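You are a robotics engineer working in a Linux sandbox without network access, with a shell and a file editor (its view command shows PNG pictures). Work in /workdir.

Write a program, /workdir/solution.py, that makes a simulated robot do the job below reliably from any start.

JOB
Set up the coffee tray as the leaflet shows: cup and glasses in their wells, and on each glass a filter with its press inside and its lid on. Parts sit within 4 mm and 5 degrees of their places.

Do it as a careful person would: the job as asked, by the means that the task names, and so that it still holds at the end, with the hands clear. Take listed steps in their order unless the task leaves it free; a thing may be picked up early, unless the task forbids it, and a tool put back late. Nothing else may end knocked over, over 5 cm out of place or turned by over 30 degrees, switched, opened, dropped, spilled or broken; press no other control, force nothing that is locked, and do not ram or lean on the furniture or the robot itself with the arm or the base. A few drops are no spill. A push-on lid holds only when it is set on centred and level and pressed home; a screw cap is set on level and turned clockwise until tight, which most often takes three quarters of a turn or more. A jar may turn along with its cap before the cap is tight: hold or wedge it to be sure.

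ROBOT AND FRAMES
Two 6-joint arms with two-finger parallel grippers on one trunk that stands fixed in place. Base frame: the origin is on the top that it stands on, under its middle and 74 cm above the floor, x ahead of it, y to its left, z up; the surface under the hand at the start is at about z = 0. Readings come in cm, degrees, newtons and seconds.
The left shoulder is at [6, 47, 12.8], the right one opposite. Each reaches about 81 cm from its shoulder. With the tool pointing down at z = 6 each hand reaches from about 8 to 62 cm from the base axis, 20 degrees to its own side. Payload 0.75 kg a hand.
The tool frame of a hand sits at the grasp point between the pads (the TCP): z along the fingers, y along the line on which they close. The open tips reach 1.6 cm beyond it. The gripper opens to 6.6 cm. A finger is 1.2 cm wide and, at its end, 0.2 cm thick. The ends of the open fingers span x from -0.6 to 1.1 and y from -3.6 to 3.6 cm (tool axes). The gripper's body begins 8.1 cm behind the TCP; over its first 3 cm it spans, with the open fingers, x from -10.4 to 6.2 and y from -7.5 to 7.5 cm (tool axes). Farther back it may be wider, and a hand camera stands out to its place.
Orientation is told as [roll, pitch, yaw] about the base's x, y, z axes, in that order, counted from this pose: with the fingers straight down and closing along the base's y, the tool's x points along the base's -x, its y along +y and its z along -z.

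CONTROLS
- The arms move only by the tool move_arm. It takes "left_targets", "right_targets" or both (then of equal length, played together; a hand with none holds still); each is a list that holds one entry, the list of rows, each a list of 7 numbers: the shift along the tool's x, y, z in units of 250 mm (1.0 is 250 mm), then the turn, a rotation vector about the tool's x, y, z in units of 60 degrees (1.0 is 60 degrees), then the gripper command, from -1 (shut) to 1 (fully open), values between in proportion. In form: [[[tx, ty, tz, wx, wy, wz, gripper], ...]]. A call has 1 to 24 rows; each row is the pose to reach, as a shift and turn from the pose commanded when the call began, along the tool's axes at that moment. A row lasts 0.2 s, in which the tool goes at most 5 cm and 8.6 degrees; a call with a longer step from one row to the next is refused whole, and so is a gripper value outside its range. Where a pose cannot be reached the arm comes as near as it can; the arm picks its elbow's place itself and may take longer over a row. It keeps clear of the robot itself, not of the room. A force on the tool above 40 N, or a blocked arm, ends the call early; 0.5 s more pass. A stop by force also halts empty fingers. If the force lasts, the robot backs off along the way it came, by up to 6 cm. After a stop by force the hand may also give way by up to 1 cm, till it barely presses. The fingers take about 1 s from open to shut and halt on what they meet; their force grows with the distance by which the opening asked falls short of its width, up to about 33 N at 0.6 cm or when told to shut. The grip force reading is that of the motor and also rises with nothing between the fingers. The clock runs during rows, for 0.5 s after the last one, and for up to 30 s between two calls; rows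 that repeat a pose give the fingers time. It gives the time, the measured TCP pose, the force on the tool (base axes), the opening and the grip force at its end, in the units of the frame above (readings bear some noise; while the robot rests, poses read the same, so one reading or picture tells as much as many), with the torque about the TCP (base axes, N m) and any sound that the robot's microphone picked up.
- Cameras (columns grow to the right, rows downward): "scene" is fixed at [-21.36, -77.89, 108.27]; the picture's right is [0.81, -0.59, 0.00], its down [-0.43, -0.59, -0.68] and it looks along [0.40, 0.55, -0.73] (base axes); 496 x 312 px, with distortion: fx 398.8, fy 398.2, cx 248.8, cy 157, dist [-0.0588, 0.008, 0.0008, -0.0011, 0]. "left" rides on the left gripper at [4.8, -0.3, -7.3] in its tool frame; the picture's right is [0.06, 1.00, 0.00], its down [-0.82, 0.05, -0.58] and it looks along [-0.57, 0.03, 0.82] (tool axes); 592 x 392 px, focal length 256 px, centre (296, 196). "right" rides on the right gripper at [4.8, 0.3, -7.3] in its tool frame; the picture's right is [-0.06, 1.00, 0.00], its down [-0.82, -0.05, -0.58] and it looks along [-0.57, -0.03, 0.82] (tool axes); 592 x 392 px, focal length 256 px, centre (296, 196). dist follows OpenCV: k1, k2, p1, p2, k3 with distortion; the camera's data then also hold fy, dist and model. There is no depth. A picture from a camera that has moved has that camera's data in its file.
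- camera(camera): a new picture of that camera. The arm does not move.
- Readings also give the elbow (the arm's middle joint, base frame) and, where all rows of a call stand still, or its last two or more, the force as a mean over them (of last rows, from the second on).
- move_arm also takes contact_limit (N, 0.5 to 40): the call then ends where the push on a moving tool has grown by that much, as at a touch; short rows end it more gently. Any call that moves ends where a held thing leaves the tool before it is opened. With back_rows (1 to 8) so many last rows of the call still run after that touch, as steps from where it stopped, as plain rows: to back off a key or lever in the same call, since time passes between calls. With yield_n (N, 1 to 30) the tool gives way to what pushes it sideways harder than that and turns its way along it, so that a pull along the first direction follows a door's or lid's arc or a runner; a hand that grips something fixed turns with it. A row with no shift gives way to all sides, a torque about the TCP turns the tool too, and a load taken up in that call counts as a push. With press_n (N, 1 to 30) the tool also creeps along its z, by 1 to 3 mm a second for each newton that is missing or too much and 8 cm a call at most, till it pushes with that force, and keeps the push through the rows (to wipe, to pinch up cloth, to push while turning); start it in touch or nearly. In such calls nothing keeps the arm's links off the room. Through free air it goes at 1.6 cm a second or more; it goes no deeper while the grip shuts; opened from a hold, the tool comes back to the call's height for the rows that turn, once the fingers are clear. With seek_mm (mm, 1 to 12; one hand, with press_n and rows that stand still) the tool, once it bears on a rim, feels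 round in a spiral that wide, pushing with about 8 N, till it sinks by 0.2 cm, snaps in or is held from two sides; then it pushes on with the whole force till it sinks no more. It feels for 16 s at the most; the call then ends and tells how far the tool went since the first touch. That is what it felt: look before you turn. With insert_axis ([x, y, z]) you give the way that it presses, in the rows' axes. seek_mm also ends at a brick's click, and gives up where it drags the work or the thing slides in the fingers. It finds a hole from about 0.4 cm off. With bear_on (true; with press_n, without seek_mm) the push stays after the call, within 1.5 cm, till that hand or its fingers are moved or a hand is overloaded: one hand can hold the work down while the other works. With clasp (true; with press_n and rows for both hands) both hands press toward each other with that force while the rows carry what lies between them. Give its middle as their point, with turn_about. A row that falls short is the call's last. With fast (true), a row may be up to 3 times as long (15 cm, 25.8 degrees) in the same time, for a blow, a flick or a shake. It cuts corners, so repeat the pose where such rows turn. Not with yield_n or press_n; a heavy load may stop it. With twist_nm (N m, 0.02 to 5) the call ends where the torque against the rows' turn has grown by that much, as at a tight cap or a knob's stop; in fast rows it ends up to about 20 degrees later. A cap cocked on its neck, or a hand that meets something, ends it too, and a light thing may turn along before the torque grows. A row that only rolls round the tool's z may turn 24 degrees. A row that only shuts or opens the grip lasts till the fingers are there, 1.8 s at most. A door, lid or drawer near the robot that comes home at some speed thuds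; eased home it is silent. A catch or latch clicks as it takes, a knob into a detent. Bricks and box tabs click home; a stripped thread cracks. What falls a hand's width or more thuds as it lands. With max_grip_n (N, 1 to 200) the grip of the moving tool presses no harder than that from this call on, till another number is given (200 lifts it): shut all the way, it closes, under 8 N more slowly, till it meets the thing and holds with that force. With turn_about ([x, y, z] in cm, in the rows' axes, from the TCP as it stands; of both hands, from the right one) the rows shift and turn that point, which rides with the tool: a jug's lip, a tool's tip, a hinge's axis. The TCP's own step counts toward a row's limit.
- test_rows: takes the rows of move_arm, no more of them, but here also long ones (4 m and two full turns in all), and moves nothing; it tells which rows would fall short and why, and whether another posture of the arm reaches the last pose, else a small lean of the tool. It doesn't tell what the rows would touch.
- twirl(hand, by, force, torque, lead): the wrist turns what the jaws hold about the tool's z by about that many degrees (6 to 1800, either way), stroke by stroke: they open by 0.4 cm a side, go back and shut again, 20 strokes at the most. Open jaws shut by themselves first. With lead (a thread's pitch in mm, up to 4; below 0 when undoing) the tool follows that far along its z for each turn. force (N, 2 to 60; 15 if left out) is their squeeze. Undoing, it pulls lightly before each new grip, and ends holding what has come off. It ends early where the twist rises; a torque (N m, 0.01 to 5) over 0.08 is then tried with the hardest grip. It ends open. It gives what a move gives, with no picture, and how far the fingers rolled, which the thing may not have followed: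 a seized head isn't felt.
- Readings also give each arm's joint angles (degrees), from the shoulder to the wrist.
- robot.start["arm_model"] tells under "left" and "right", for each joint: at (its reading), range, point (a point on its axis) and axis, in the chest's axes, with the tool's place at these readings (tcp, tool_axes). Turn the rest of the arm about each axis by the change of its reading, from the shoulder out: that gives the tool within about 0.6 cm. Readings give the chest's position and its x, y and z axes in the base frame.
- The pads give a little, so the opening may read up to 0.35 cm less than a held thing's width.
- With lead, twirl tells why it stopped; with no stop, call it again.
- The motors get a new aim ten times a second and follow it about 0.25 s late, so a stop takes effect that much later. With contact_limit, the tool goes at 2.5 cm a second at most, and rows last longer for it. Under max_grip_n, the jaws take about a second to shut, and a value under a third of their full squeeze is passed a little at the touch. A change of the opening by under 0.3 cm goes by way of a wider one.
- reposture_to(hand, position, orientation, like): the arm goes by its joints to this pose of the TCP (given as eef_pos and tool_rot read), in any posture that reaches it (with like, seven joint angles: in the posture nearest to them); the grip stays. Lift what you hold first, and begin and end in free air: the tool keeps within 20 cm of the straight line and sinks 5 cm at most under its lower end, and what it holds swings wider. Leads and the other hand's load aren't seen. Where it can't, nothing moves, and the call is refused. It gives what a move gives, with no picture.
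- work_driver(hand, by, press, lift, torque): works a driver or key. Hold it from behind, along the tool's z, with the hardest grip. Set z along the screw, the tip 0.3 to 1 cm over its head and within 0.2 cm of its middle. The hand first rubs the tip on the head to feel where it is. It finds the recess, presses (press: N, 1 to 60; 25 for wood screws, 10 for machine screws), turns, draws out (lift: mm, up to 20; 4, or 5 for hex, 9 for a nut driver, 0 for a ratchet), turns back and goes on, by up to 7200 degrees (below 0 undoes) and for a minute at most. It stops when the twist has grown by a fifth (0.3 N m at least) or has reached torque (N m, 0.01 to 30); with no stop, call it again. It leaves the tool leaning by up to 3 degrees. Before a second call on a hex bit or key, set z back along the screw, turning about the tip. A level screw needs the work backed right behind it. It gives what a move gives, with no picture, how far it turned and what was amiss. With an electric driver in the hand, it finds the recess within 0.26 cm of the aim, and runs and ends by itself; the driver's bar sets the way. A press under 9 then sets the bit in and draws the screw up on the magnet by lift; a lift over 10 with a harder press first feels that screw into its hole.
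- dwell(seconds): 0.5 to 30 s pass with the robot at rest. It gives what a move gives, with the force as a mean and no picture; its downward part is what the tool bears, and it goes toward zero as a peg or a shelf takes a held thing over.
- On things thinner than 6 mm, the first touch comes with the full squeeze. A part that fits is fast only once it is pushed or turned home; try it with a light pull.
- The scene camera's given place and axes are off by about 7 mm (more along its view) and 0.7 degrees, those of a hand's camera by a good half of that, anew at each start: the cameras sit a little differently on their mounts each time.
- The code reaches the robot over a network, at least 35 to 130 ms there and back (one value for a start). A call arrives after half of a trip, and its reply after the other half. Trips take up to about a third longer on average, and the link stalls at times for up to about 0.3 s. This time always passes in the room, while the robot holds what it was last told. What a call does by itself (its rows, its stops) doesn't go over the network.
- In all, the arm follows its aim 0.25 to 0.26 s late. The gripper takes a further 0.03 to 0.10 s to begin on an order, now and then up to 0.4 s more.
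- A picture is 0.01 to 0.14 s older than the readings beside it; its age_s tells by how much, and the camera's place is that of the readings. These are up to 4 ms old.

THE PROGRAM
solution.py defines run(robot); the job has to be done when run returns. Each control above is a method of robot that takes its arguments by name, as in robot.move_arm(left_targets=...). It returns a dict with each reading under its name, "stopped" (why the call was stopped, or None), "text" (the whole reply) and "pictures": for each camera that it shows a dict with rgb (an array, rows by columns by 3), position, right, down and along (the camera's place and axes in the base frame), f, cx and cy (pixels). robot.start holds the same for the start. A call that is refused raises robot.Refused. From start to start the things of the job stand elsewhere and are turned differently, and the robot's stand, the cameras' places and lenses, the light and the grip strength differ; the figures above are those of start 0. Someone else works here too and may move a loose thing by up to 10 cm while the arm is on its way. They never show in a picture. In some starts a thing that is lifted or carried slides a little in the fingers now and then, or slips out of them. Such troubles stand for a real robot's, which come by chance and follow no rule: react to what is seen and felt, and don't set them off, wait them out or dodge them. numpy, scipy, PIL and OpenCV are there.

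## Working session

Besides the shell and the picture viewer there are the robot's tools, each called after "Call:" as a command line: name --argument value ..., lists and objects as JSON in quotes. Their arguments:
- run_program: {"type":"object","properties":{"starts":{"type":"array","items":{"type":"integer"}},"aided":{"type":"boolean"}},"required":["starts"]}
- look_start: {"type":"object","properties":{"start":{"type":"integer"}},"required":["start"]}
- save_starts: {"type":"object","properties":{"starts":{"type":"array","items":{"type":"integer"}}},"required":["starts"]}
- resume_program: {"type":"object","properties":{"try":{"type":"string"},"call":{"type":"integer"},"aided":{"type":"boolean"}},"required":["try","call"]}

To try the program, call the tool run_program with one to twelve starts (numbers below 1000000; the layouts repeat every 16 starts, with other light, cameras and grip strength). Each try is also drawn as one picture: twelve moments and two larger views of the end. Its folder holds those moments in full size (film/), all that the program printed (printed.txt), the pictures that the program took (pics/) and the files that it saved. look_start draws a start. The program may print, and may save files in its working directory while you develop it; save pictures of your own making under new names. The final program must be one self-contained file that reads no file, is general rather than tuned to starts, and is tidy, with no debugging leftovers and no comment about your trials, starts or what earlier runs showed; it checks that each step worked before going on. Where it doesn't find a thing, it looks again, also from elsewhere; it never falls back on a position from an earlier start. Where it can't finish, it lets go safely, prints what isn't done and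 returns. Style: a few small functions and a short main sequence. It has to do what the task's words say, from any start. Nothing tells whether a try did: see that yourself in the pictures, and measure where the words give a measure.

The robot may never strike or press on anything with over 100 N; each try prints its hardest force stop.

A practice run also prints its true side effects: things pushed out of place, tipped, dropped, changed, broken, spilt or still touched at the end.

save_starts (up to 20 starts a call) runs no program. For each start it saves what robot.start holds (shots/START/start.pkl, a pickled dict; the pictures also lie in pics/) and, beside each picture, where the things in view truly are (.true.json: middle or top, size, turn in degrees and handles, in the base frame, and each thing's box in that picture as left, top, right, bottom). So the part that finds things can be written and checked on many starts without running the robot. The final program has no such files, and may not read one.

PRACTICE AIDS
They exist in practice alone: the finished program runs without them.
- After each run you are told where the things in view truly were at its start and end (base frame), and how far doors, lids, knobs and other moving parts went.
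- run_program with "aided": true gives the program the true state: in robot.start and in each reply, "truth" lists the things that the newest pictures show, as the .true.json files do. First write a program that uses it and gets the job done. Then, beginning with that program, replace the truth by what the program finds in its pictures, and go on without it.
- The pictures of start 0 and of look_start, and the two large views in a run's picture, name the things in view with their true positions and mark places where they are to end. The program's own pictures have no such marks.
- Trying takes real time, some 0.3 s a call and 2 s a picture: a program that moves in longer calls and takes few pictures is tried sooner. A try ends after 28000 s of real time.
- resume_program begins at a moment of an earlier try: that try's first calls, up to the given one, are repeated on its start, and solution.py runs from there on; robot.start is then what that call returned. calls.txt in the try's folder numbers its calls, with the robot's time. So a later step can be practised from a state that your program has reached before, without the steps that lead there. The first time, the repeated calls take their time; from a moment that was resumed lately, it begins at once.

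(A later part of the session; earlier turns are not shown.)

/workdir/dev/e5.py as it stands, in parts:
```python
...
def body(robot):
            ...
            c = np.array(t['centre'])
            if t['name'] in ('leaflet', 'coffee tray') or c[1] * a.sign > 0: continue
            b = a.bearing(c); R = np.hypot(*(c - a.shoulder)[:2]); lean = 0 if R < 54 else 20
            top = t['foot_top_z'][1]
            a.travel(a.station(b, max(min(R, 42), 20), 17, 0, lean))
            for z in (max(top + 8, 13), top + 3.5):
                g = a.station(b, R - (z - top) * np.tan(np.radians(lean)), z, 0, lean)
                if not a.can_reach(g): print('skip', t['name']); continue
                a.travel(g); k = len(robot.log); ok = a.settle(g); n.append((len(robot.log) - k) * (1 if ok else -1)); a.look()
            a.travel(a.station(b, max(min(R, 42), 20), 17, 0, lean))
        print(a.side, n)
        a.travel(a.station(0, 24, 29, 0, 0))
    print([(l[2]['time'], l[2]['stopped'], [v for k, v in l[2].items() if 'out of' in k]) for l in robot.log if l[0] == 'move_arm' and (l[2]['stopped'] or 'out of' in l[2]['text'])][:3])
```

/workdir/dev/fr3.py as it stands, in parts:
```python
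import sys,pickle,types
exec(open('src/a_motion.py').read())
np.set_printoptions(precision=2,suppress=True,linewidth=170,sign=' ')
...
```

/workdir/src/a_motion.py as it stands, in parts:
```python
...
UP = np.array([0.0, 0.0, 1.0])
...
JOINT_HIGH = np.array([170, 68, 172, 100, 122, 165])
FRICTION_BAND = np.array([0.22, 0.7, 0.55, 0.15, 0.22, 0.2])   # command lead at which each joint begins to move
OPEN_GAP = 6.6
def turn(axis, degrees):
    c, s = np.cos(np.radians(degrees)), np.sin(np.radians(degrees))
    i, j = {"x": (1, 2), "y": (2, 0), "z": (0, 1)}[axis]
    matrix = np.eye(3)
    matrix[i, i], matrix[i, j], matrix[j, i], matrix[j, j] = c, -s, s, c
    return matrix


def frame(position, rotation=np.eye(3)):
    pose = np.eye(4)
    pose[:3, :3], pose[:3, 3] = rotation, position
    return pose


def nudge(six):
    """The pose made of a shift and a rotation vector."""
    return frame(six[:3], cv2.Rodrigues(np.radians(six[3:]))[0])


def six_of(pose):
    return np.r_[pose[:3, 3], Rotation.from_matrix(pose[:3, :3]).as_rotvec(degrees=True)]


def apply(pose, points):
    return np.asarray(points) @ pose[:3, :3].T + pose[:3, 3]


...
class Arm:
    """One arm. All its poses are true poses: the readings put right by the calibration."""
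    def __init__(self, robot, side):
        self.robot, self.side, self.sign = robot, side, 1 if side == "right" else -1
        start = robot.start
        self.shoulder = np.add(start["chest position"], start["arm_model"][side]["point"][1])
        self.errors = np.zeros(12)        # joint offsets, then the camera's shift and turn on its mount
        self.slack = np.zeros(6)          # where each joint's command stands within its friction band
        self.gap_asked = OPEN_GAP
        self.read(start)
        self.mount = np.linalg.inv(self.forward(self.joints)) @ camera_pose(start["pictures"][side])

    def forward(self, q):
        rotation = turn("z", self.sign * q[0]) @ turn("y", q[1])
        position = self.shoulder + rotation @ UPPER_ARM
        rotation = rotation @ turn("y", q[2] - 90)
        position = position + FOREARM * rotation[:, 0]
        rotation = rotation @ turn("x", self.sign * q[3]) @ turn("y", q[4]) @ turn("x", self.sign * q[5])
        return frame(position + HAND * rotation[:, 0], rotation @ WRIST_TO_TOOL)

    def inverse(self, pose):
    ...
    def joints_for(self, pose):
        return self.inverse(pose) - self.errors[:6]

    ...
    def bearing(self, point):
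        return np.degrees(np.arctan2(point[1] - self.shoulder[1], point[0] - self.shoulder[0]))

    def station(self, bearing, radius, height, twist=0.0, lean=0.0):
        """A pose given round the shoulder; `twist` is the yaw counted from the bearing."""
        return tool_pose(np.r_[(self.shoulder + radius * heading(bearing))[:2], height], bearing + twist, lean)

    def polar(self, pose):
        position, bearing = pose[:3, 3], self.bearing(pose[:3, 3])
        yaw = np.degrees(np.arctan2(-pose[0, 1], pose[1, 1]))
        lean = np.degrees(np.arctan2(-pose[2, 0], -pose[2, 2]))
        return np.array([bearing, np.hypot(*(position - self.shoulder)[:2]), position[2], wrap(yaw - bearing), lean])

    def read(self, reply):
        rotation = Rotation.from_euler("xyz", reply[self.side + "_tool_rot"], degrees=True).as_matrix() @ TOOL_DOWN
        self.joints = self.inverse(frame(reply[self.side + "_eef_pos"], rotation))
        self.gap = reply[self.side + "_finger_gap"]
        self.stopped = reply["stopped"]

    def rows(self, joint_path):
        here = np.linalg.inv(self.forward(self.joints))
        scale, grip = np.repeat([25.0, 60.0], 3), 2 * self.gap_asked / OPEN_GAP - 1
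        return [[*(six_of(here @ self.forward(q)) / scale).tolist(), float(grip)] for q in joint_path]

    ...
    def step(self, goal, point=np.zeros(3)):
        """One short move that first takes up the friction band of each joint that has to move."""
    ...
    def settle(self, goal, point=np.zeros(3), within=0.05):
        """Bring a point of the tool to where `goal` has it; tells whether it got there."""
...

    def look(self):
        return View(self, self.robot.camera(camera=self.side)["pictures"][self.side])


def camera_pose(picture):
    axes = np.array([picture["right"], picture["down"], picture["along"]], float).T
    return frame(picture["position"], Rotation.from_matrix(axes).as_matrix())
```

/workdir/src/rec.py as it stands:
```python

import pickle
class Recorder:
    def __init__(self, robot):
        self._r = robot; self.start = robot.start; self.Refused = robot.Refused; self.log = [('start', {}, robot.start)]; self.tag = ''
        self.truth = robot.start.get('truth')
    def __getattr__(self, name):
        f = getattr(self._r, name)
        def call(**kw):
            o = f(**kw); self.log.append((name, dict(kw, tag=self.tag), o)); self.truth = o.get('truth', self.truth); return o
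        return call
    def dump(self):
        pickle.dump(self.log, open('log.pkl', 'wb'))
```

Call:
run_program --starts '[9,4]'

```text
start 9: the program ran to its end; ended at 209 s after 93 calls; force stops 0; side effects: none; picture: runs/008_start9/film.png
truly, at the start (base frame, cm): coffee tray middle [25.5, 3.5, 0.8], turned -89.0 degrees; coffee glass middle [31.4, 48.9, 3.9], turned -56.0 degrees; coffee filter middle [5.2, 22.5, 2.9], turned 117.0 degrees; filter press middle [37.9, 17.8, 1.9], turned 72.0 degrees; filter lid middle [30.3, 25.9, 1.7], turned 102.0 degrees; coffee glass middle [38.0, -23.0, 3.9], turned -137.0 degrees; coffee filter middle [49.9, -24.7, 2.9], turned 175.0 degrees; filter press middle [29.2, -15.7, 1.9], turned -79.0 degrees; filter lid middle [28.0, -24.2, 1.7], turned -113.0 degrees; green tea cup middle [11.0, -3.1, 2.2], turned 27.0 degrees; leaflet middle [59.2, 2.5, 13.3], turned -90.0 degrees
truly, at the end (base frame, cm): coffee tray middle [25.5, 3.5, 0.8], turned -89.0 degrees; coffee glass middle [31.4, 48.9, 3.9], turned -56.0 degrees; coffee filter middle [5.2, 22.5, 2.9], turned 117.0 degrees; filter press middle [37.9, 17.8, 1.9], turned 72.0 degrees; filter lid middle [30.3, 25.9, 1.7], turned 102.0 degrees; coffee glass middle [38.0, -23.0, 3.9], turned -137.0 degrees; coffee filter middle [49.9, -24.7, 2.9], turned 175.0 degrees; filter press middle [29.2, -15.7, 1.9], turned -79.0 degrees; filter lid middle [28.0, -24.2, 1.7], turned -113.0 degrees; green tea cup middle [11.0, -3.1, 2.2], turned 27.0 degrees; leaflet middle [59.2, 2.5, 13.3], turned -90.0 degrees
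52 fast std [ 0.04  0.07  0.16]
   rad [ 0.15  0.13  0.13  0.08  0.12  0.17  0.08  0.11  0.03  0.14] lat [ 0.02  0.01 -0.01 -0.   -0.1  -0.07  0.11  0.08  0.   -0.1 ]
52 slow std [ 0.06  0.08  0.2 ]
   rad [ 0.03  0.03 -0.01 -0.08  0.09 -0.06 -0.11  0.06  0.05  0.  ] lat [ 0.02  0.03 -0.    0.01 -0.02  0.    0.18  0.16  0.17  0.07]
52 diag std [ 0.04  0.03  0.04]
   rad [ 0.15  0.06  0.12  0.11  0.04  0.03  0.05  0.08  0.07  0.06] lat [ 0.    0.02  0.04 -0.03  0.02  0.03 -0.06  0.02 -0.05  0.04]
52 diag2 std [ 0.05  0.04  0.05]
   rad [-0.06 -0.1  -0.16 -0.01 -0.   -0.02  0.03 -0.08 -0.02 -0.08] lat [-0.01  0.07  0.06  0.06  0.04  0.06  0.07 -0.05  0.07 -0.01]
42 fast std [ 0.05  0.06  0.14]
   rad [ 0.04 -0.01 -0.01  0.02 -0.04 -0.01 -0.08 -0.11  0.03 -0.04] lat [-0.   -0.    0.03 -0.   -0.07 -0.07  0.03  0.   -0.12 -0.16]
42 slow std [ 0.03  0.07  0.12]
   rad [ 0.04  0.02  0.04  0.04  0.13  0.02  0.06  0.06  0.08  0.07] lat [-0.01 -0.    0.06  0.07  0.08  0.09  0.2   0.19  0.13  0.05]
42 diag std [ 0.05  0.05  0.05]
   rad [-0.02  0.07  0.12  0.01  0.04 -0.07  0.05  0.08  0.03  0.02] lat [ 0.13  0.06 -0.04  0.01  0.05 -0.05  0.03 -0.03 -0.01 -0.01]
42 diag2 std [ 0.06  0.06  0.11]
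   rad [ 0.04  0.01  0.01 -0.06 -0.04  0.06  0.12  0.02 -0.   -0.08] lat [-0.06 -0.01  0.05  0.16  0.04  0.05 -0.07  0.02 -0.01  0.02]

start 4: the program ran to its end; ended at 215 s after 93 calls; force stops 0; side effects: none; picture: runs/008_start4/film.png
truly, at the start (base frame, cm): coffee tray middle [42.3, -4.8, 0.8], turned -86.0 degrees; coffee glass middle [37.0, 16.9, 3.9], turned -101.0 degrees; coffee filter middle [49.9, 37.8, 2.9], turned -128.0 degrees; filter press middle [45.4, 22.6, 1.9], turned 71.0 degrees; filter lid middle [29.6, 33.1, 1.7], turned 23.0 degrees; coffee glass middle [56.6, -31.4, 3.9], turned 15.0 degrees; coffee filter middle [37.6, -34.9, 2.9], turned 45.0 degrees; filter press middle [24.2, -18.1, 1.9], turned 157.0 degrees; filter lid middle [14.1, -34.5, 1.7], turned -92.0 degrees; green tea cup middle [28.2, 5.7, 2.2], turned 84.0 degrees; leaflet middle [67.5, 4.5, 13.3], turned -90.0 degrees
truly, at the end (base frame, cm): coffee tray middle [42.3, -4.8, 0.8], turned -86.0 degrees; coffee glass middle [37.0, 16.9, 3.9], turned -101.0 degrees; coffee filter middle [49.9, 37.8, 2.9], turned -128.0 degrees; filter press middle [45.4, 22.6, 1.9], turned 71.0 degrees; filter lid middle [29.6, 33.1, 1.7], turned 23.0 degrees; coffee glass middle [56.6, -31.4, 3.9], turned 15.0 degrees; coffee filter middle [37.6, -34.9, 2.9], turned 45.0 degrees; filter press middle [24.2, -18.1, 1.9], turned 157.0 degrees; green tea cup middle [28.2, 5.7, 2.2], turned 84.0 degrees; leaflet middle [67.5, 4.5, 13.3], turned -90.0 degrees
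52 fast std [ 0.05  0.07  0.2 ]
   rad [ 0.06 -0.04 -0.01  0.05  0.03 -0.09 -0.07  0.01 -0.05 -0.03] lat [ 0.    0.   -0.   -0.02 -0.13 -0.1   0.08 -0.02 -0.05 -0.14]
52 slow std [ 0.03  0.08  0.13]
   rad [ 0.02  0.02  0.03  0.02 -0.04  0.02  0.07 -0.    0.06  0.04] lat [-0.   -0.01  0.03  0.03 -0.09 -0.02  0.16  0.15  0.14  0.06]
52 diag std [ 0.03  0.03  0.06]
   rad [-0.01 -0.08 -0.   -0.05  0.01  0.02  0.01  0.   -0.02  0.03] lat [-0.04 -0.06 -0.04 -0.03 -0.03 -0.04 -0.02  0.05 -0.01  0.03]
52 diag2 std [ 0.04  0.05  0.03]
   rad [-0.1  -0.09 -0.15 -0.1  -0.11  0.   -0.14 -0.14 -0.11 -0.09] lat [-0.03 -0.12 -0.16 -0.07  0.01 -0.07 -0.04 -0.12 -0.07 -0.1 ]
42 fast std [ 0.05  0.06  0.1 ]
   rad [-0.07  0.05  0.02  0.06  0.04  0.08  0.11 -0.04 -0.02 -0.  ] lat [-0.01 -0.02 -0.02 -0.04 -0.13 -0.1   0.09 -0.07 -0.05 -0.07]
42 slow std [ 0.04  0.05  0.1 ]
   rad [-0.04  0.06  0.01 -0.01 -0.04  0.06 -0.02 -0.04  0.05  0.01] lat [ 0.   -0.   -0.02  0.   -0.08 -0.05  0.11  0.06  0.03  0.02]
42 diag std [ 0.04  0.03  0.06]
   rad [-0.02 -0.01  0.03  0.   -0.06  0.02 -0.02 -0.02 -0.02 -0.1 ] lat [-0.07 -0.03 -0.1  -0.02 -0.01 -0.11 -0.02 -0.09 -0.04 -0.03]
42 diag2 std [ 0.08  0.03  0.07]
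   rad [ 0.01  0.01  0.04 -0.15  0.01  0.03  0.03  0.1   0.12  0.15] lat [-0.03 -0.08 -0.06 -0.02 -0.08 -0.05 -0.11 -0.08 -0.13 -0.1 ]
```

```bash
cd /workdir; python3 - <<'EOF'
s=open('src/a_motion.py').read()
a=s.index('    def rows(self'); b=s.index('    def look(self')
s=s[:a]+'''    def rows(self, poses):
        here = np.linalg.inv(self.forward(self.joints))
        scale, grip = np.repeat([25.0, 60.0], 3), 2 * self.gap_asked / OPEN_GAP - 1
        steps = [six_of(here @ self.forward(self.joints_for(pose))) / scale for pose in poses]
        return {self.side + "_targets": [[[*step.tolist(), float(grip)] for step in steps]]}

    def play(self, poses, **options):
        self.read(self.robot.move_arm(**self.rows(poses), **options))

    def arc(self, start, goal):
        """Poses along an eased arc round the shoulder, a row apart."""
        a, b = self.polar(start), self.polar(goal)
        travel = np.hypot(np.radians(b[0] - a[0]) * max(a[1], b[1]), np.hypot(*(b - a)[1:3]))
        turning = np.hypot(b[0] + b[3] - a[0] - a[3], b[4] - a[4])
        count = int(max(travel / 3.5, turning / 6.5)) + 3
        speed = np.minimum(1, np.minimum(np.arange(count) + 1, count - np.arange(count)) / 2.5)
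        return [self.station(*(a + share * (b - a))) for share in np.cumsum(speed) / speed.sum()]

    def travel(self, goal):
        path = self.arc(self.pose, goal)
        for piece in np.array_split(path, -(-len(path) // 20)):
            self.play(piece)
            if self.stopped:
                return

    def swoop(self, goal, drop=1.5):
        """Come to `goal` from aside and above, the last `drop` straight down. All joints then slide the same
        way each time, so their friction repeats and the miss that one swoop reads is made good by the next."""
        aside = turn("z", self.bearing(goal[:3, 3])) @ [-1.5, -1.5 * self.sign, 1.5]
        offsets = [drop * UP + share * aside for share in (0.5, 1, 1, 2 / 3, 1 / 3)]
        offsets += [height * UP for height in np.linspace(drop, 0, int(drop / 0.5) + 1)]
        self.play([frame(offset) @ goal for offset in offsets])

    def grip(self, gap, **options):
        self.gap_asked = gap
        self.play([self.pose] * 4, **options)

'''+s[b:]
s=s.replace('''        self.slack = np.zeros(6)          # where each joint's command stands within its friction band
''','')
s='\n'.join(l for l in s.split('\n') if not l.startswith('FRICTION_BAND'))
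open('src/a_motion.py','w').write(s)
s=open('dev/e5.py').read()
s=s.replace("a.travel(g); k = len(robot.log); ok = a.settle(g); n.append((len(robot.log) - k) * (1 if ok else -1)); a.look()","a.travel(g); a.look()").replace("        print(a.side, n)\n","")
open('dev/e5.py','w').write(s)
EOF
cat src/a_motion.py src/rec.py dev/e5.py > solution.py
```

```text
(no output)
```

Call:
run_program --starts '[2,3,4,5,6,7,8,10,11,12,13,15]' --aided true

```text
start 2: the program ran to its end; ended at 143 s after 116 calls; force stops 0; side effects: none; picture: runs/009_start2/film.png
truly, at the start (base frame, cm): coffee tray middle [37.8, -6.1, 0.8], turned 162.0 degrees; coffee glass middle [46.2, 14.3, 3.9], turned 91.0 degrees; coffee filter middle [14.1, 3.9, 2.9], turned -8.0 degrees; filter press middle [37.2, 11.3, 1.9], turned -14.0 degrees; filter lid middle [42.5, 38.0, 1.7], turned 98.0 degrees; coffee glass middle [44.5, -26.3, 3.9], turned -174.0 degrees; coffee filter middle [30.3, -23.1, 2.9], turned -91.0 degrees; filter press middle [48.9, -38.5, 1.9], turned 144.0 degrees; filter lid middle [60.0, -26.4, 1.7], turned 167.0 degrees; green tea cup middle [24.4, -35.1, 2.2], turned 15.0 degrees; leaflet middle [67.8, 3.8, 13.3], turned -87.0 degrees
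truly, at the end (base frame, cm): coffee tray middle [37.8, -6.1, 0.8], turned 162.0 degrees; coffee glass middle [46.2, 14.3, 3.9], turned 91.0 degrees; coffee filter middle [14.1, 3.9, 2.9], turned -8.0 degrees; filter press middle [37.2, 11.3, 1.9], turned -14.0 degrees; filter lid middle [42.5, 38.0, 1.7], turned 98.0 degrees; coffee glass middle [44.5, -26.3, 3.9], turned -174.0 degrees; coffee filter middle [30.3, -23.1, 2.9], turned -91.0 degrees; filter press middle [48.9, -38.5, 1.9], turned 144.0 degrees; filter lid middle [60.0, -26.4, 1.7], turned 167.0 degrees; green tea cup middle [24.4, -35.1, 2.2], turned 15.0 degrees
[]

start 3: the program ran to its end; ended at 145 s after 117 calls; force stops 0; side effects: none; picture: runs/009_start3/film.png
truly, at the start (base frame, cm): coffee tray middle [27.5, 7.3, 0.8], turned 9.0 degrees; coffee glass middle [37.3, 25.9, 3.9], turned -86.0 degrees; coffee filter middle [24.9, 24.7, 2.9], turned -124.0 degrees; filter press middle [52.5, 32.6, 1.9], turned 80.0 degrees; filter lid middle [11.7, 27.3, 1.7], turned -23.0 degrees; coffee glass middle [51.2, -29.2, 3.9], turned -146.0 degrees; coffee filter middle [26.7, -20.0, 2.9], turned 125.0 degrees; filter press middle [25.0, -32.4, 1.9], turned -91.0 degrees; filter lid middle [35.4, -32.6, 1.7], turned -6.0 degrees; green tea cup middle [4.8, -13.1, 2.2], turned -180.0 degrees; leaflet middle [59.7, 2.7, 13.3], turned -81.0 degrees
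truly, at the end (base frame, cm): coffee tray middle [27.5, 7.3, 0.8], turned 9.0 degrees; coffee glass middle [37.3, 25.9, 3.9], turned -86.0 degrees; coffee filter middle [24.9, 24.7, 2.9], turned -124.0 degrees; filter press middle [52.5, 32.6, 1.9], turned 80.0 degrees; filter lid middle [11.7, 27.3, 1.7], turned -23.0 degrees; coffee glass middle [51.2, -29.2, 3.9], turned -146.0 degrees; coffee filter middle [26.7, -20.0, 2.9], turned 125.0 degrees; filter press middle [25.0, -32.4, 1.9], turned -91.0 degrees; filter lid middle [35.4, -32.6, 1.7], turned -6.0 degrees; green tea cup middle [4.8, -13.1, 2.2], turned -180.0 degrees
[]

start 4: the program ran to its end; ended at 146 s after 116 calls; force stops 0; side effects: none; picture: runs/009_start4/film.png
truly, at the start (base frame, cm): coffee tray middle [42.3, -4.8, 0.8], turned -86.0 degrees; coffee glass middle [37.0, 16.9, 3.9], turned -101.0 degrees; coffee filter middle [49.9, 37.8, 2.9], turned -128.0 degrees; filter press middle [45.4, 22.6, 1.9], turned 71.0 degrees; filter lid middle [29.6, 33.1, 1.7], turned 23.0 degrees; coffee glass middle [56.6, -31.4, 3.9], turned 15.0 degrees; coffee filter middle [37.6, -34.9, 2.9], turned 45.0 degrees; filter press middle [24.2, -18.1, 1.9], turned 157.0 degrees; filter lid middle [14.1, -34.5, 1.7], turned -92.0 degrees; green tea cup middle [28.2, 5.7, 2.2], turned 84.0 degrees; leaflet middle [67.5, 4.5, 13.3], turned -90.0 degrees
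truly, at the end (base frame, cm): coffee tray middle [42.3, -4.8, 0.8], turned -86.0 degrees; coffee glass middle [37.0, 16.9, 3.9], turned -101.0 degrees; coffee filter middle [49.9, 37.8, 2.9], turned -128.0 degrees; filter press middle [45.4, 22.6, 1.9], turned 71.0 degrees; filter lid middle [29.6, 33.1, 1.7], turned 23.0 degrees; coffee glass middle [56.6, -31.4, 3.9], turned 15.0 degrees; coffee filter middle [37.6, -34.9, 2.9], turned 45.0 degrees; filter press middle [24.2, -18.1, 1.9], turned 157.0 degrees; green tea cup middle [28.2, 5.7, 2.2], turned 84.0 degrees
[]

start 5: the program ran to its end; ended at 149 s after 116 calls; force stops 0; side effects: none; picture: runs/009_start5/film.png
truly, at the start (base frame, cm): coffee tray middle [41.2, 1.9, 0.8], turned -91.0 degrees; coffee glass middle [45.3, 24.0, 3.9], turned -45.0 degrees; coffee filter middle [22.2, 21.5, 2.9], turned 100.0 degrees; filter press middle [38.0, 40.9, 1.9], turned -17.0 degrees; filter lid middle [18.7, 34.6, 1.7], turned 51.0 degrees; coffee glass middle [17.3, -30.0, 3.9], turned 119.0 degrees; coffee filter middle [16.5, -14.9, 2.9], turned 152.0 degrees; filter press middle [53.3, 13.9, 1.9], turned -13.0 degrees; filter lid middle [44.6, -24.9, 1.7], turned 57.0 degrees; green tea cup middle [18.8, -4.2, 2.2], turned -70.0 degrees; leaflet middle [68.9, 7.8, 13.3], turned -86.0 degrees
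truly, at the end (base frame, cm): coffee tray middle [41.2, 1.9, 0.8], turned -91.0 degrees; coffee glass middle [45.3, 24.0, 3.9], turned -45.0 degrees; coffee filter middle [22.2, 21.5, 2.9], turned 100.0 degrees; filter press middle [38.0, 40.9, 1.9], turned -17.0 degrees; filter lid middle [18.7, 34.6, 1.7], turned 51.0 degrees; coffee glass middle [17.3, -30.0, 3.9], turned 119.0 degrees; coffee filter middle [16.5, -14.9, 2.9], turned 152.0 degrees; filter press middle [53.3, 13.9, 1.9], turned -13.0 degrees; filter lid middle [44.6, -24.9, 1.7], turned 57.0 degrees; green tea cup middle [18.8, -4.2, 2.2], turned -70.0 degrees
[]

start 6: the program ran to its end; ended at 141 s after 116 calls; force stops 0; side effects: none; picture: runs/009_start6/film.png
truly, at the start (base frame, cm): coffee tray middle [34.9, 3.0, 0.8], turned -91.0 degrees; coffee glass middle [13.1, 11.3, 3.9], turned -171.0 degrees; coffee filter middle [44.7, 26.0, 2.9], turned -94.0 degrees; filter press middle [11.6, 21.5, 1.9], turned -129.0 degrees; filter lid middle [27.0, 39.3, 1.7], turned -26.0 degrees; coffee glass middle [41.5, -38.6, 3.9], turned -123.0 degrees; coffee filter middle [34.5, -21.7, 2.9], turned -28.0 degrees; filter press middle [47.2, 1.9, 1.9], turned -2.0 degrees; filter lid middle [21.7, -30.7, 1.7], turned -97.0 degrees; green tea cup middle [20.5, -17.8, 2.2], turned 92.0 degrees; leaflet middle [61.7, -2.5, 13.3], turned -91.0 degrees
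truly, at the end (base frame, cm): coffee tray middle [34.9, 3.0, 0.8], turned -91.0 degrees; coffee glass middle [13.1, 11.3, 3.9], turned -171.0 degrees; coffee filter middle [44.7, 26.0, 2.9], turned -94.0 degrees; filter press middle [11.6, 21.5, 1.9], turned -129.0 degrees; filter lid middle [27.0, 39.3, 1.7], turned -26.0 degrees; coffee glass middle [41.5, -38.6, 3.9], turned -123.0 degrees; coffee filter middle [34.5, -21.7, 2.9], turned -28.0 degrees; filter press middle [47.2, 1.9, 1.9], turned -2.0 degrees; filter lid middle [21.7, -30.7, 1.7], turned -97.0 degrees; green tea cup middle [20.5, -17.8, 2.2], turned 92.0 degrees
[]

start 7: the program ran to its end; ended at 141 s after 116 calls; force stops 0; side effects: none; picture: runs/009_start7/film.png
truly, at the start (base frame, cm): coffee tray middle [31.9, 3.2, 0.8], turned -86.0 degrees; coffee glass middle [34.5, 24.8, 3.9], turned 64.0 degrees; coffee filter middle [51.8, 30.6, 2.9], turned -96.0 degrees; filter press middle [31.0, 36.9, 1.9], turned -5.0 degrees; filter lid middle [23.7, 24.4, 1.7], turned 95.0 degrees; coffee glass middle [43.7, -35.3, 3.9], turned -172.0 degrees; coffee filter middle [25.6, -25.0, 2.9], turned -167.0 degrees; filter press middle [46.9, -1.2, 1.9], turned 115.0 degrees; filter lid middle [19.5, -42.3, 1.7], turned -31.0 degrees; green tea cup middle [16.9, -4.7, 2.2], turned 108.0 degrees; leaflet middle [63.1, -3.2, 13.3], turned -85.0 degrees
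truly, at the end (base frame, cm): coffee tray middle [31.9, 3.2, 0.8], turned -86.0 degrees; coffee glass middle [34.5, 24.8, 3.9], turned 64.0 degrees; coffee filter middle [51.8, 30.6, 2.9], turned -96.0 degrees; filter press middle [31.0, 36.9, 1.9], turned -5.0 degrees; filter lid middle [23.7, 24.4, 1.7], turned 95.0 degrees; coffee glass middle [43.7, -35.3, 3.9], turned -172.0 degrees; coffee filter middle [25.6, -25.0, 2.9], turned -167.0 degrees; filter press middle [46.9, -1.2, 1.9], turned 115.0 degrees; filter lid middle [19.5, -42.3, 1.7], turned -31.0 degrees; green tea cup middle [16.9, -4.7, 2.2], turned 108.0 degrees
[]

start 8: the program ran to its end; ended at 147 s after 116 calls; force stops 0; side effects: none; picture: runs/009_start8/film.png
truly, at the start (base frame, cm): coffee tray middle [31.2, 4.5, 0.8], turned -96.0 degrees; coffee glass middle [51.0, 31.4, 3.9], turned 21.0 degrees; coffee filter middle [15.0, 19.8, 2.9], turned -164.0 degrees; filter press middle [36.6, 28.9, 1.9], turned 104.0 degrees; filter lid middle [11.9, 34.7, 1.7], turned -82.0 degrees; coffee glass middle [6.9, -10.6, 3.9], turned -156.0 degrees; coffee filter middle [18.6, -30.7, 2.9], turned 9.0 degrees; filter press middle [37.4, -24.7, 1.9], turned 128.0 degrees; filter lid middle [45.8, -27.2, 1.7], turned -167.0 degrees; green tea cup middle [18.7, -18.6, 2.2], turned -119.0 degrees; leaflet middle [59.3, 3.8, 13.3], turned -92.0 degrees
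truly, at the end (base frame, cm): coffee tray middle [31.2, 4.5, 0.8], turned -96.0 degrees; coffee glass middle [51.0, 31.4, 3.9], turned 21.0 degrees; coffee filter middle [15.0, 19.8, 2.9], turned -164.0 degrees; filter press middle [36.6, 28.9, 1.9], turned 104.0 degrees; filter lid middle [11.9, 34.7, 1.7], turned -82.0 degrees; coffee glass middle [6.9, -10.6, 3.9], turned -156.0 degrees; coffee filter middle [18.6, -30.7, 2.9], turned 9.0 degrees; filter press middle [37.4, -24.7, 1.9], turned 128.0 degrees; filter lid middle [45.8, -27.2, 1.7], turned -167.0 degrees; green tea cup middle [18.7, -18.6, 2.2], turned -119.0 degrees
[]

start 10: the program ran to its end; ended at 146 s after 116 calls; force stops 0; side effects: none; picture: runs/009_start10/film.png
truly, at the start (base frame, cm): coffee tray middle [33.1, -11.2, 0.8], turned -97.0 degrees; coffee glass middle [43.3, 29.0, 3.9], turned -121.0 degrees; filter press middle [46.4, 10.5, 1.9], turned -24.0 degrees; filter lid middle [24.4, 15.9, 1.7], turned 102.0 degrees; coffee glass middle [41.5, -44.4, 3.9], turned -108.0 degrees; coffee filter middle [42.7, -33.7, 2.9], turned 86.0 degrees; filter press middle [15.8, -34.9, 1.9], turned 77.0 degrees; filter lid middle [14.5, -18.6, 1.7], turned -76.0 degrees; leaflet middle [64.6, -18.1, 13.3], turned -85.0 degrees
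truly, at the end (base frame, cm): coffee tray middle [33.1, -11.2, 0.8], turned -97.0 degrees; coffee glass middle [43.3, 29.0, 3.9], turned -121.0 degrees; coffee filter middle [19.4, 32.3, 2.9], turned -55.0 degrees; filter press middle [46.4, 10.5, 1.9], turned -24.0 degrees; filter lid middle [24.4, 15.9, 1.7], turned 102.0 degrees; coffee glass middle [41.5, -44.4, 3.9], turned -108.0 degrees; coffee filter middle [42.7, -33.7, 2.9], turned 86.0 degrees; filter press middle [15.8, -34.9, 1.9], turned 77.0 degrees; filter lid middle [14.5, -18.6, 1.7], turned -76.0 degrees
[]

start 11: the program ran to its end; ended at 148 s after 116 calls; force stops 0; side effects: none; picture: runs/009_start11/film.png
truly, at the start (base frame, cm): coffee tray middle [32.0, -4.7, 0.8], turned -110.0 degrees; coffee glass middle [50.7, 25.2, 3.9], turned -29.0 degrees; coffee filter middle [36.8, 21.1, 2.9], turned -142.0 degrees; filter press middle [32.9, 35.3, 1.9], turned -71.0 degrees; filter lid middle [13.3, 30.9, 1.7], turned 160.0 degrees; coffee glass middle [43.5, -41.9, 3.9], turned -85.0 degrees; coffee filter middle [24.1, -27.6, 2.9], turned -97.0 degrees; filter press middle [5.0, -25.7, 1.9], turned -89.0 degrees; filter lid middle [5.1, -10.4, 1.7], turned 161.0 degrees; green tea cup middle [34.3, -32.4, 2.2], turned 177.0 degrees; leaflet middle [59.4, -8.3, 13.3], turned -92.0 degrees
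truly, at the end (base frame, cm): coffee tray middle [32.0, -4.7, 0.8], turned -110.0 degrees; coffee glass middle [50.7, 25.2, 3.9], turned -29.0 degrees; coffee filter middle [36.8, 21.1, 2.9], turned -142.0 degrees; filter press middle [32.9, 35.3, 1.9], turned -71.0 degrees; filter lid middle [13.3, 30.9, 1.7], turned 160.0 degrees; coffee glass middle [43.5, -41.9, 3.9], turned -85.0 degrees; coffee filter middle [24.1, -27.6, 2.9], turned -97.0 degrees; filter lid middle [5.1, -10.4, 1.7], turned 161.0 degrees; green tea cup middle [34.3, -32.4, 2.2], turned 177.0 degrees
[]

start 12: the program ran to its end; ended at 143 s after 116 calls; force stops 0; side effects: none; picture: runs/009_start12/film.png
truly, at the start (base frame, cm): coffee tray middle [23.5, -1.0, 0.8], turned 54.0 degrees; coffee glass middle [44.3, 0.3, 3.9], turned 71.0 degrees; coffee filter middle [20.1, 26.3, 2.9], turned -113.0 degrees; filter press middle [38.0, 19.5, 1.9], turned 153.0 degrees; filter lid middle [38.2, 33.2, 1.7], turned 131.0 degrees; coffee glass middle [39.7, -32.4, 3.9], turned -180.0 degrees; coffee filter middle [31.6, -23.0, 2.9], turned -90.0 degrees; filter press middle [22.7, -33.5, 1.9], turned 172.0 degrees; filter lid middle [43.9, -15.3, 1.7], turned -117.0 degrees; green tea cup middle [17.1, -23.4, 2.2], turned -150.0 degrees; leaflet middle [63.0, 4.5, 13.3], turned -95.0 degrees
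truly, at the end (base frame, cm): coffee tray middle [23.5, -1.0, 0.8], turned 54.0 degrees; coffee glass middle [44.3, 0.3, 3.9], turned 71.0 degrees; coffee filter middle [20.1, 26.3, 2.9], turned -113.0 degrees; filter press middle [38.0, 19.5, 1.9], turned 153.0 degrees; filter lid middle [38.2, 33.2, 1.7], turned 131.0 degrees; coffee glass middle [39.7, -32.4, 3.9], turned -180.0 degrees; coffee filter middle [31.6, -23.0, 2.9], turned -90.0 degrees; filter press middle [22.7, -33.5, 1.9], turned 172.0 degrees; filter lid middle [43.9, -15.3, 1.7], turned -117.0 degrees; green tea cup middle [17.1, -23.4, 2.2], turned -150.0 degrees
[]

start 13: the program ran to its end; ended at 145 s after 116 calls; force stops 0; side effects: none; picture: runs/009_start13/film.png
truly, at the start (base frame, cm): coffee tray middle [41.1, -4.7, 0.8], turned -93.0 degrees; coffee glass middle [53.4, 24.3, 3.9], turned -144.0 degrees; coffee filter middle [20.2, 1.1, 2.9], turned 25.0 degrees; filter press middle [37.8, 24.8, 1.9], turned 93.0 degrees; filter lid middle [33.4, 36.8, 1.7], turned 69.0 degrees; coffee glass middle [56.2, -40.8, 3.9], turned -61.0 degrees; coffee filter middle [27.0, -38.1, 2.9], turned -122.0 degrees; filter press middle [40.2, -30.0, 1.9], turned 28.0 degrees; filter lid middle [52.8, -25.2, 1.7], turned 4.0 degrees; green tea cup middle [18.4, -15.5, 2.2], turned -52.0 degrees; leaflet middle [70.3, -6.9, 13.3], turned -94.0 degrees
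truly, at the end (base frame, cm): coffee tray middle [41.1, -4.7, 0.8], turned -93.0 degrees; coffee glass middle [53.4, 24.3, 3.9], turned -144.0 degrees; coffee filter middle [20.2, 1.1, 2.9], turned 25.0 degrees; filter press middle [37.8, 24.8, 1.9], turned 93.0 degrees; filter lid middle [33.4, 36.8, 1.7], turned 69.0 degrees; coffee glass middle [56.2, -40.8, 3.9], turned -61.0 degrees; coffee filter middle [27.0, -38.1, 2.9], turned -122.0 degrees; filter press middle [40.2, -30.0, 1.9], turned 28.0 degrees; filter lid middle [52.8, -25.2, 1.7], turned 4.0 degrees; green tea cup middle [18.4, -15.5, 2.2], turned -52.0 degrees
[]

start 15: the program ran to its end; ended at 152 s after 116 calls; force stops 0; side effects: none; picture: runs/009_start15/film.png
truly, at the start (base frame, cm): coffee tray middle [33.6, -6.8, 0.8], turned -89.0 degrees; coffee glass middle [58.9, 19.2, 3.9], turned 138.0 degrees; coffee filter middle [20.8, 24.6, 2.9], turned 128.0 degrees; filter press middle [45.8, -13.7, 1.9], turned 38.0 degrees; filter lid middle [39.1, 21.6, 1.7], turned -57.0 degrees; coffee glass middle [42.4, -45.2, 3.9], turned -37.0 degrees; coffee filter middle [29.4, -29.2, 2.9], turned -62.0 degrees; filter press middle [45.3, -32.4, 1.9], turned 90.0 degrees; filter lid middle [5.8, -23.1, 1.7], turned 9.0 degrees; green tea cup middle [18.9, 7.5, 2.2], turned -43.0 degrees; leaflet middle [62.6, -13.2, 13.3], turned -91.0 degrees
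truly, at the end (base frame, cm): coffee tray middle [33.6, -6.8, 0.8], turned -89.0 degrees; coffee glass middle [58.9, 19.2, 3.9], turned 138.0 degrees; coffee filter middle [20.8, 24.6, 2.9], turned 128.0 degrees; filter press middle [45.8, -13.7, 1.9], turned 38.0 degrees; filter lid middle [31.9, 22.7, 1.7], turned -64.0 degrees; coffee glass middle [42.4, -45.2, 3.9], turned -37.0 degrees; coffee filter middle [29.4, -29.2, 2.9], turned -62.0 degrees; filter press middle [45.3, -32.4, 1.9], turned 90.0 degrees; filter lid middle [5.8, -23.1, 1.7], turned 9.0 degrees; green tea cup middle [18.9, 7.5, 2.2], turned -43.0 degrees
[]
```

```bash
cd /workdir; cat > src/b_vision.py <<'EOF'


# ---------------------------------------------------------------- pictures

LIGHT, GREY, GREEN = 0, 1, 2      # the layers of a picture: log brightness, log blue/red, log green/red
FINGER = np.array([[-0.6, 0.0, 1.6], [0.6, 0.0, 1.6], [-0.6, 0.2, 1.6], [0.6, 0.2, 1.6],
                   [-1.4, 0.0, -6.0], [2.0, 0.0, -4.0], [-1.4, 3.0, -6.0], [2.0, 2.6, -3.0]])


class View:
    """One picture of a hand camera."""

    def __init__(self, arm, picture):
        self.arm, self.gap = arm, arm.gap
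        self.joints = arm.inverse(camera_pose(picture) @ np.linalg.inv(arm.mount))
        self.focal, self.centre = picture["f"], np.array([picture["cx"], picture["cy"]]) - 0.5
        self.rgb = picture["rgb"]
        red, green, blue = np.moveaxis(np.log(cv2.GaussianBlur(picture["rgb"].astype(np.float32), (0, 0), 0.7) + 12), 2, 0)
        self.layers = np.dstack([green, blue - red, green - red])
        self.hidden = np.zeros(red.shape, np.uint8)
        for side in (1, -1):
            self.hide(apply(self.tool(), (FINGER + [0, self.gap / 2, 0]) * [1, side, 1]), 6)

    def tool(self, errors=None):
        return self.arm.forward(self.joints + (self.arm.errors if errors is None else errors)[:6])

    def camera(self, errors=None):
        return self.tool(errors) @ self.arm.mount @ nudge((self.arm.errors if errors is None else errors)[6:])

    def project(self, points, camera=None):
        camera = self.camera() if camera is None else camera
        local = (points - camera[:3, 3]) @ camera[:3, :3]
        return self.focal * local[..., :2] / np.maximum(local[..., 2:], 0.3) + self.centre

    def hide(self, points, margin):
        """Leave out what lies behind the convex body that these points span."""
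        hull = cv2.convexHull(np.round(self.project(points)).astype(np.int32))
        cv2.fillConvexPoly(self.hidden, hull, 1)
        cv2.polylines(self.hidden, [hull], True, 1, 2 * margin)

    def sample(self, pixels):
        """The layers at these pixels, and whether each is in plain sight."""
        pixels = pixels.astype(np.float32)
        values = cv2.remap(self.layers, pixels, None, cv2.INTER_LINEAR, borderMode=cv2.BORDER_REPLICATE)
        return values, cv2.remap(self.hidden, pixels, None, cv2.INTER_NEAREST, borderValue=1) == 0

    def from_above(self, xs, ys, height):
        """The picture laid on the level plane at this height; rows go along y, columns along x."""
        return self.sample(self.project(np.dstack([*np.meshgrid(xs, ys), np.full((len(ys), len(xs)), height)])))
EOF
cat > dev/load.py <<'EOF'
import sys,pickle,types,glob,time
for f in sorted(glob.glob('/workdir/src/[a-g]_*.py')): exec(compile(open(f).read(),f,'exec'))
np.set_printoptions(precision=2,suppress=True,linewidth=170,sign=' ')
RUNS=sorted(glob.glob('/workdir/runs/006_*')+glob.glob('/workdir/runs/009_*'),key=lambda r:int(r.split('start')[1]))
def load(run,errors=None):
    log=pickle.load(open(run+'/log.pkl','rb')); rb=types.SimpleNamespace(start=log[0][2])
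    arms={s:Arm(rb,s) for s in ('left','right')}; views=[]
    if errors is not None:
        for s in arms: arms[s].errors=errors[s]
    for i,(name,kw,o) in enumerate(log[1:]):
        if name=='move_arm':
            for a in arms.values(): a.read(o)
        if name=='camera':
            v=View(arms[kw['camera']],o['pictures'][kw['camera']]); v.tag=kw['tag']; v.truth=o.get('truth'); v.call=i+1; v.rgb=o['pictures'][kw['camera']]['rgb']; views.append(v)
    return arms,views
def truth(views,name):
    out={}
    for v in views:
        for t in v.truth:
            if t['name']==name: out[tuple(t['centre'])]=t
    return list(out.values())
def grid(ims,n):
    ims=list(ims)
    while len(ims)%n: ims.append(0*ims[0])
    return np.vstack([np.hstack(ims[i:i+n]) for i in range(0,len(ims),n)])
def show(ims,n,scale=1,flip=True):
    ims=[np.ascontiguousarray(i[::-1,::-1] if flip else i) for i in ims]
    cv2.imwrite('/workdir/v.png',cv2.resize(grid(ims,n),None,fx=scale,fy=scale,interpolation=cv2.INTER_AREA if scale<1 else cv2.INTER_CUBIC)[:,:,::-1])
EOF
python3 - <<'EOF'
exec(open('dev/load.py').read())
ims=[]
for r in (RUNS[9],RUNS[10]):
    arms,views=load(r)
    for v in views[:14:1]:
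        im=v.rgb.copy(); c,_=cv2.findContours(v.hidden,cv2.RETR_LIST,cv2.CHAIN_APPROX_NONE); cv2.drawContours(im,c,-1,(0,255,0),1); ims.append(im)
show([ims[i] for i in (0,1,2,3,4,6,8,9,10,11,12,13,14,15,17,20,21,22,23,24)],5,.66)
EOF
```

```text
(no output)
```

View /workdir/v.png

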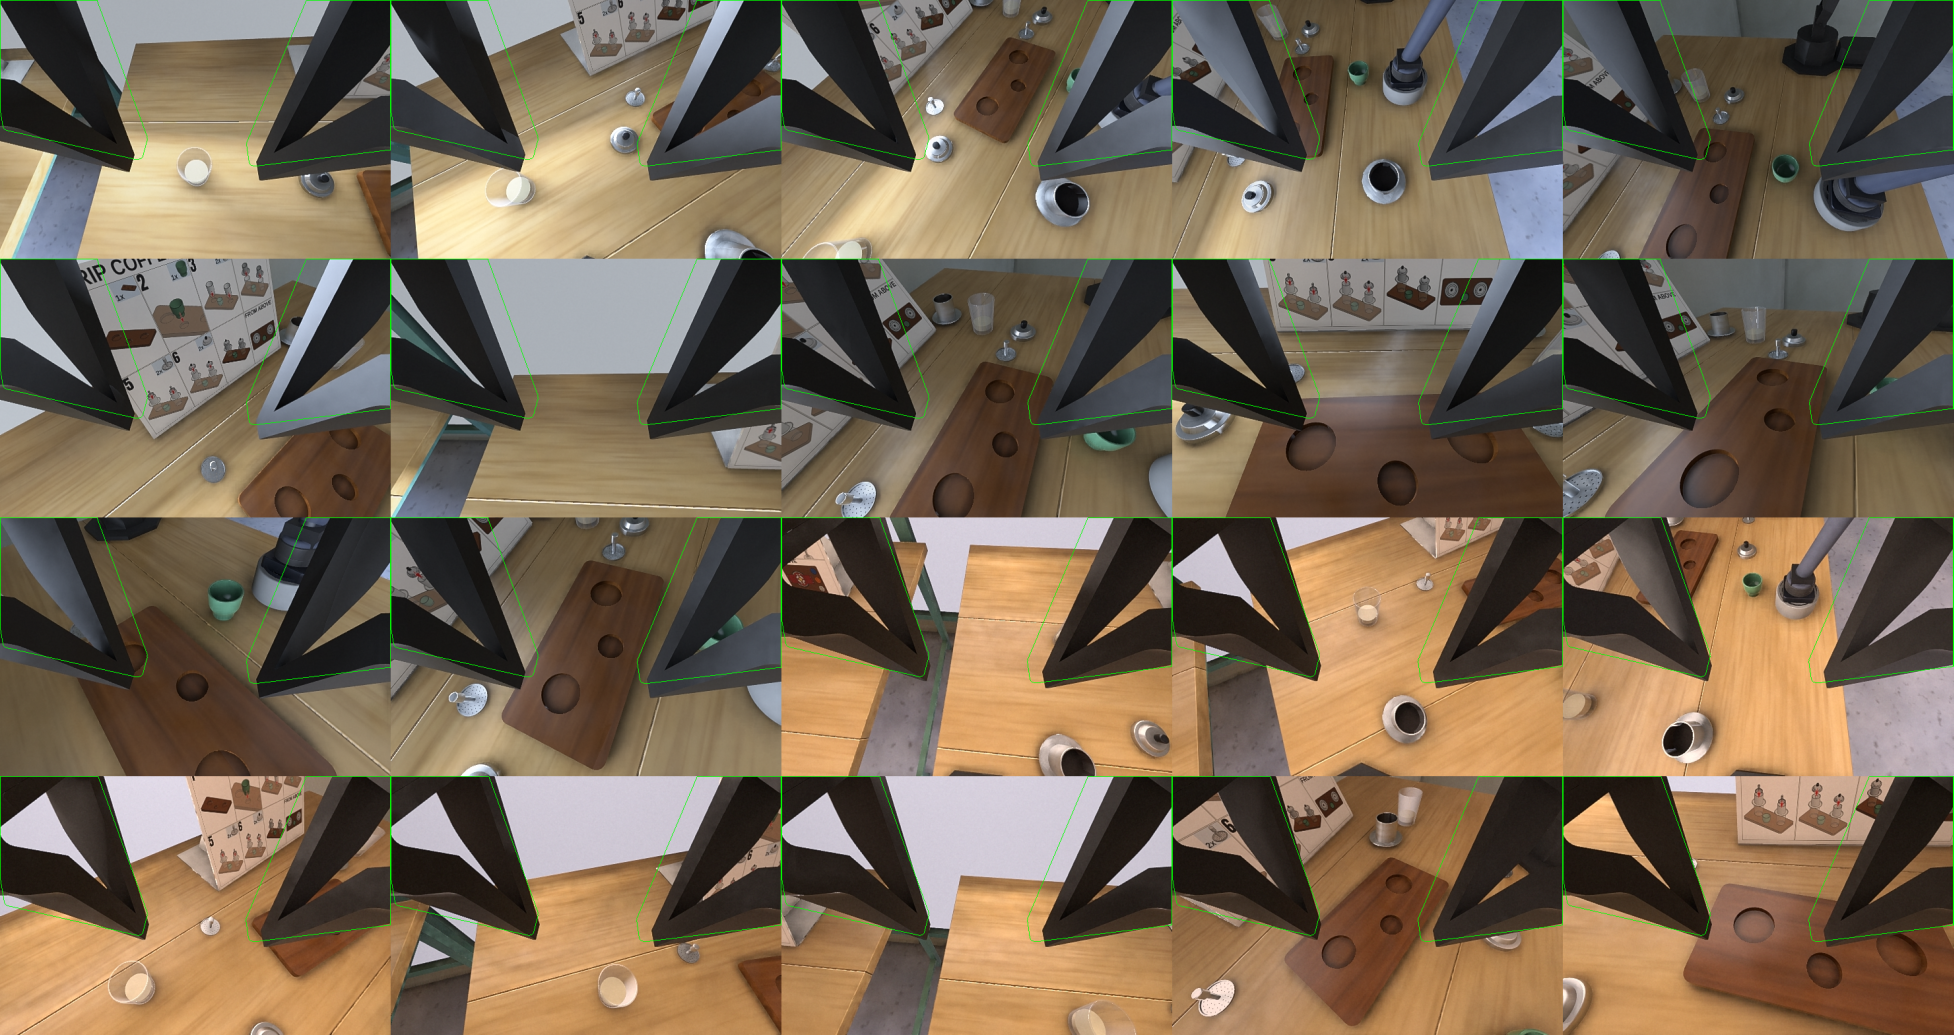

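```bash
cd /workdir; python3 - <<'EOF'
exec(open('dev/load.py').read())
for r in RUNS:
    arms,views=load(r); t=truth(views,'coffee tray')[0]; T=frame(t['centre'],turn('z',t['yaw']))
    out=[]
    for v in views:
        if v.tag!='survey': continue
        X,Y=np.meshgrid(np.linspace(-11,11,23),np.linspace(-4,4,9))
        val,ok=v.sample(v.project(apply(T,np.dstack([X,Y,0*X+.8]))))
        if ok.mean()<.6: continue
        tv,tok=v.from_above(np.arange(0,55,1.),np.arange(-45,45,1.),0)
        m=np.median(tv[tok],0); out.append(np.r_[m,np.median(val[ok],0)-m])
    out=np.array(out); print(r[-8:],len(out),'table',np.median(out[:,:3],0),'tray-table min',out[:,3:].min(0),'max',out[:,3:].max(0))
EOF
```

```text
6_start0 8 table [ 4.9  -0.51 -0.18] tray-table min [-0.58 -0.19 -0.18] max [-0.39  0.06 -0.09]
6_start1 7 table [ 4.99 -0.54 -0.18] tray-table min [-0.6  -0.23 -0.2 ] max [-0.49 -0.01 -0.13]
9_start2 7 table [ 4.94 -0.44 -0.15] tray-table min [-0.72 -0.18 -0.18] max [-0.41  0.18 -0.02]
9_start3 7 table [ 4.75 -0.41 -0.14] tray-table min [-0.55 -0.2  -0.18] max [-0.36 -0.05 -0.12]
9_start4 7 table [ 4.87 -0.5  -0.18] tray-table min [-0.68 -0.17 -0.17] max [-0.37  0.1  -0.08]
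9_start5 6 table [ 5.01 -0.44 -0.18] tray-table min [-0.62 -0.21 -0.19] max [-0.37 -0.   -0.11]
9_start6 6 table [ 4.99 -0.48 -0.17] tray-table min [-0.56 -0.19 -0.18] max [-0.43  0.01 -0.11]
9_start7 6 table [ 4.95 -0.57 -0.19] tray-table min [-0.58 -0.19 -0.19] max [-0.45  0.03 -0.11]
9_start8 6 table [ 4.93 -0.52 -0.17] tray-table min [-0.61 -0.21 -0.2 ] max [-0.43  0.05 -0.1 ]
6_start9 9 table [ 4.83 -0.47 -0.18] tray-table min [-0.55 -0.26 -0.2 ] max [-0.16  0.07 -0.08]
_start10 7 table [ 5.02 -0.47 -0.15] tray-table min [-0.7  -0.23 -0.2 ] max [-0.17  0.21  0.01]
_start11 6 table [ 5.12 -0.5  -0.18] tray-table min [-0.6  -0.22 -0.21] max [-0.46 -0.01 -0.13]
_start12 10 table [ 5.04 -0.46 -0.14] tray-table min [-0.67 -0.28 -0.21] max [-0.38 -0.05 -0.14]
_start13 8 table [ 5.08 -0.36 -0.14] tray-table min [-0.74 -0.31 -0.22] max [-0.23  0.16 -0.02]
_start15 7 table [ 5.12 -0.39 -0.15] tray-table min [-0.64 -0.24 -0.2 ] max [-0.27  0.13 -0.04]
```

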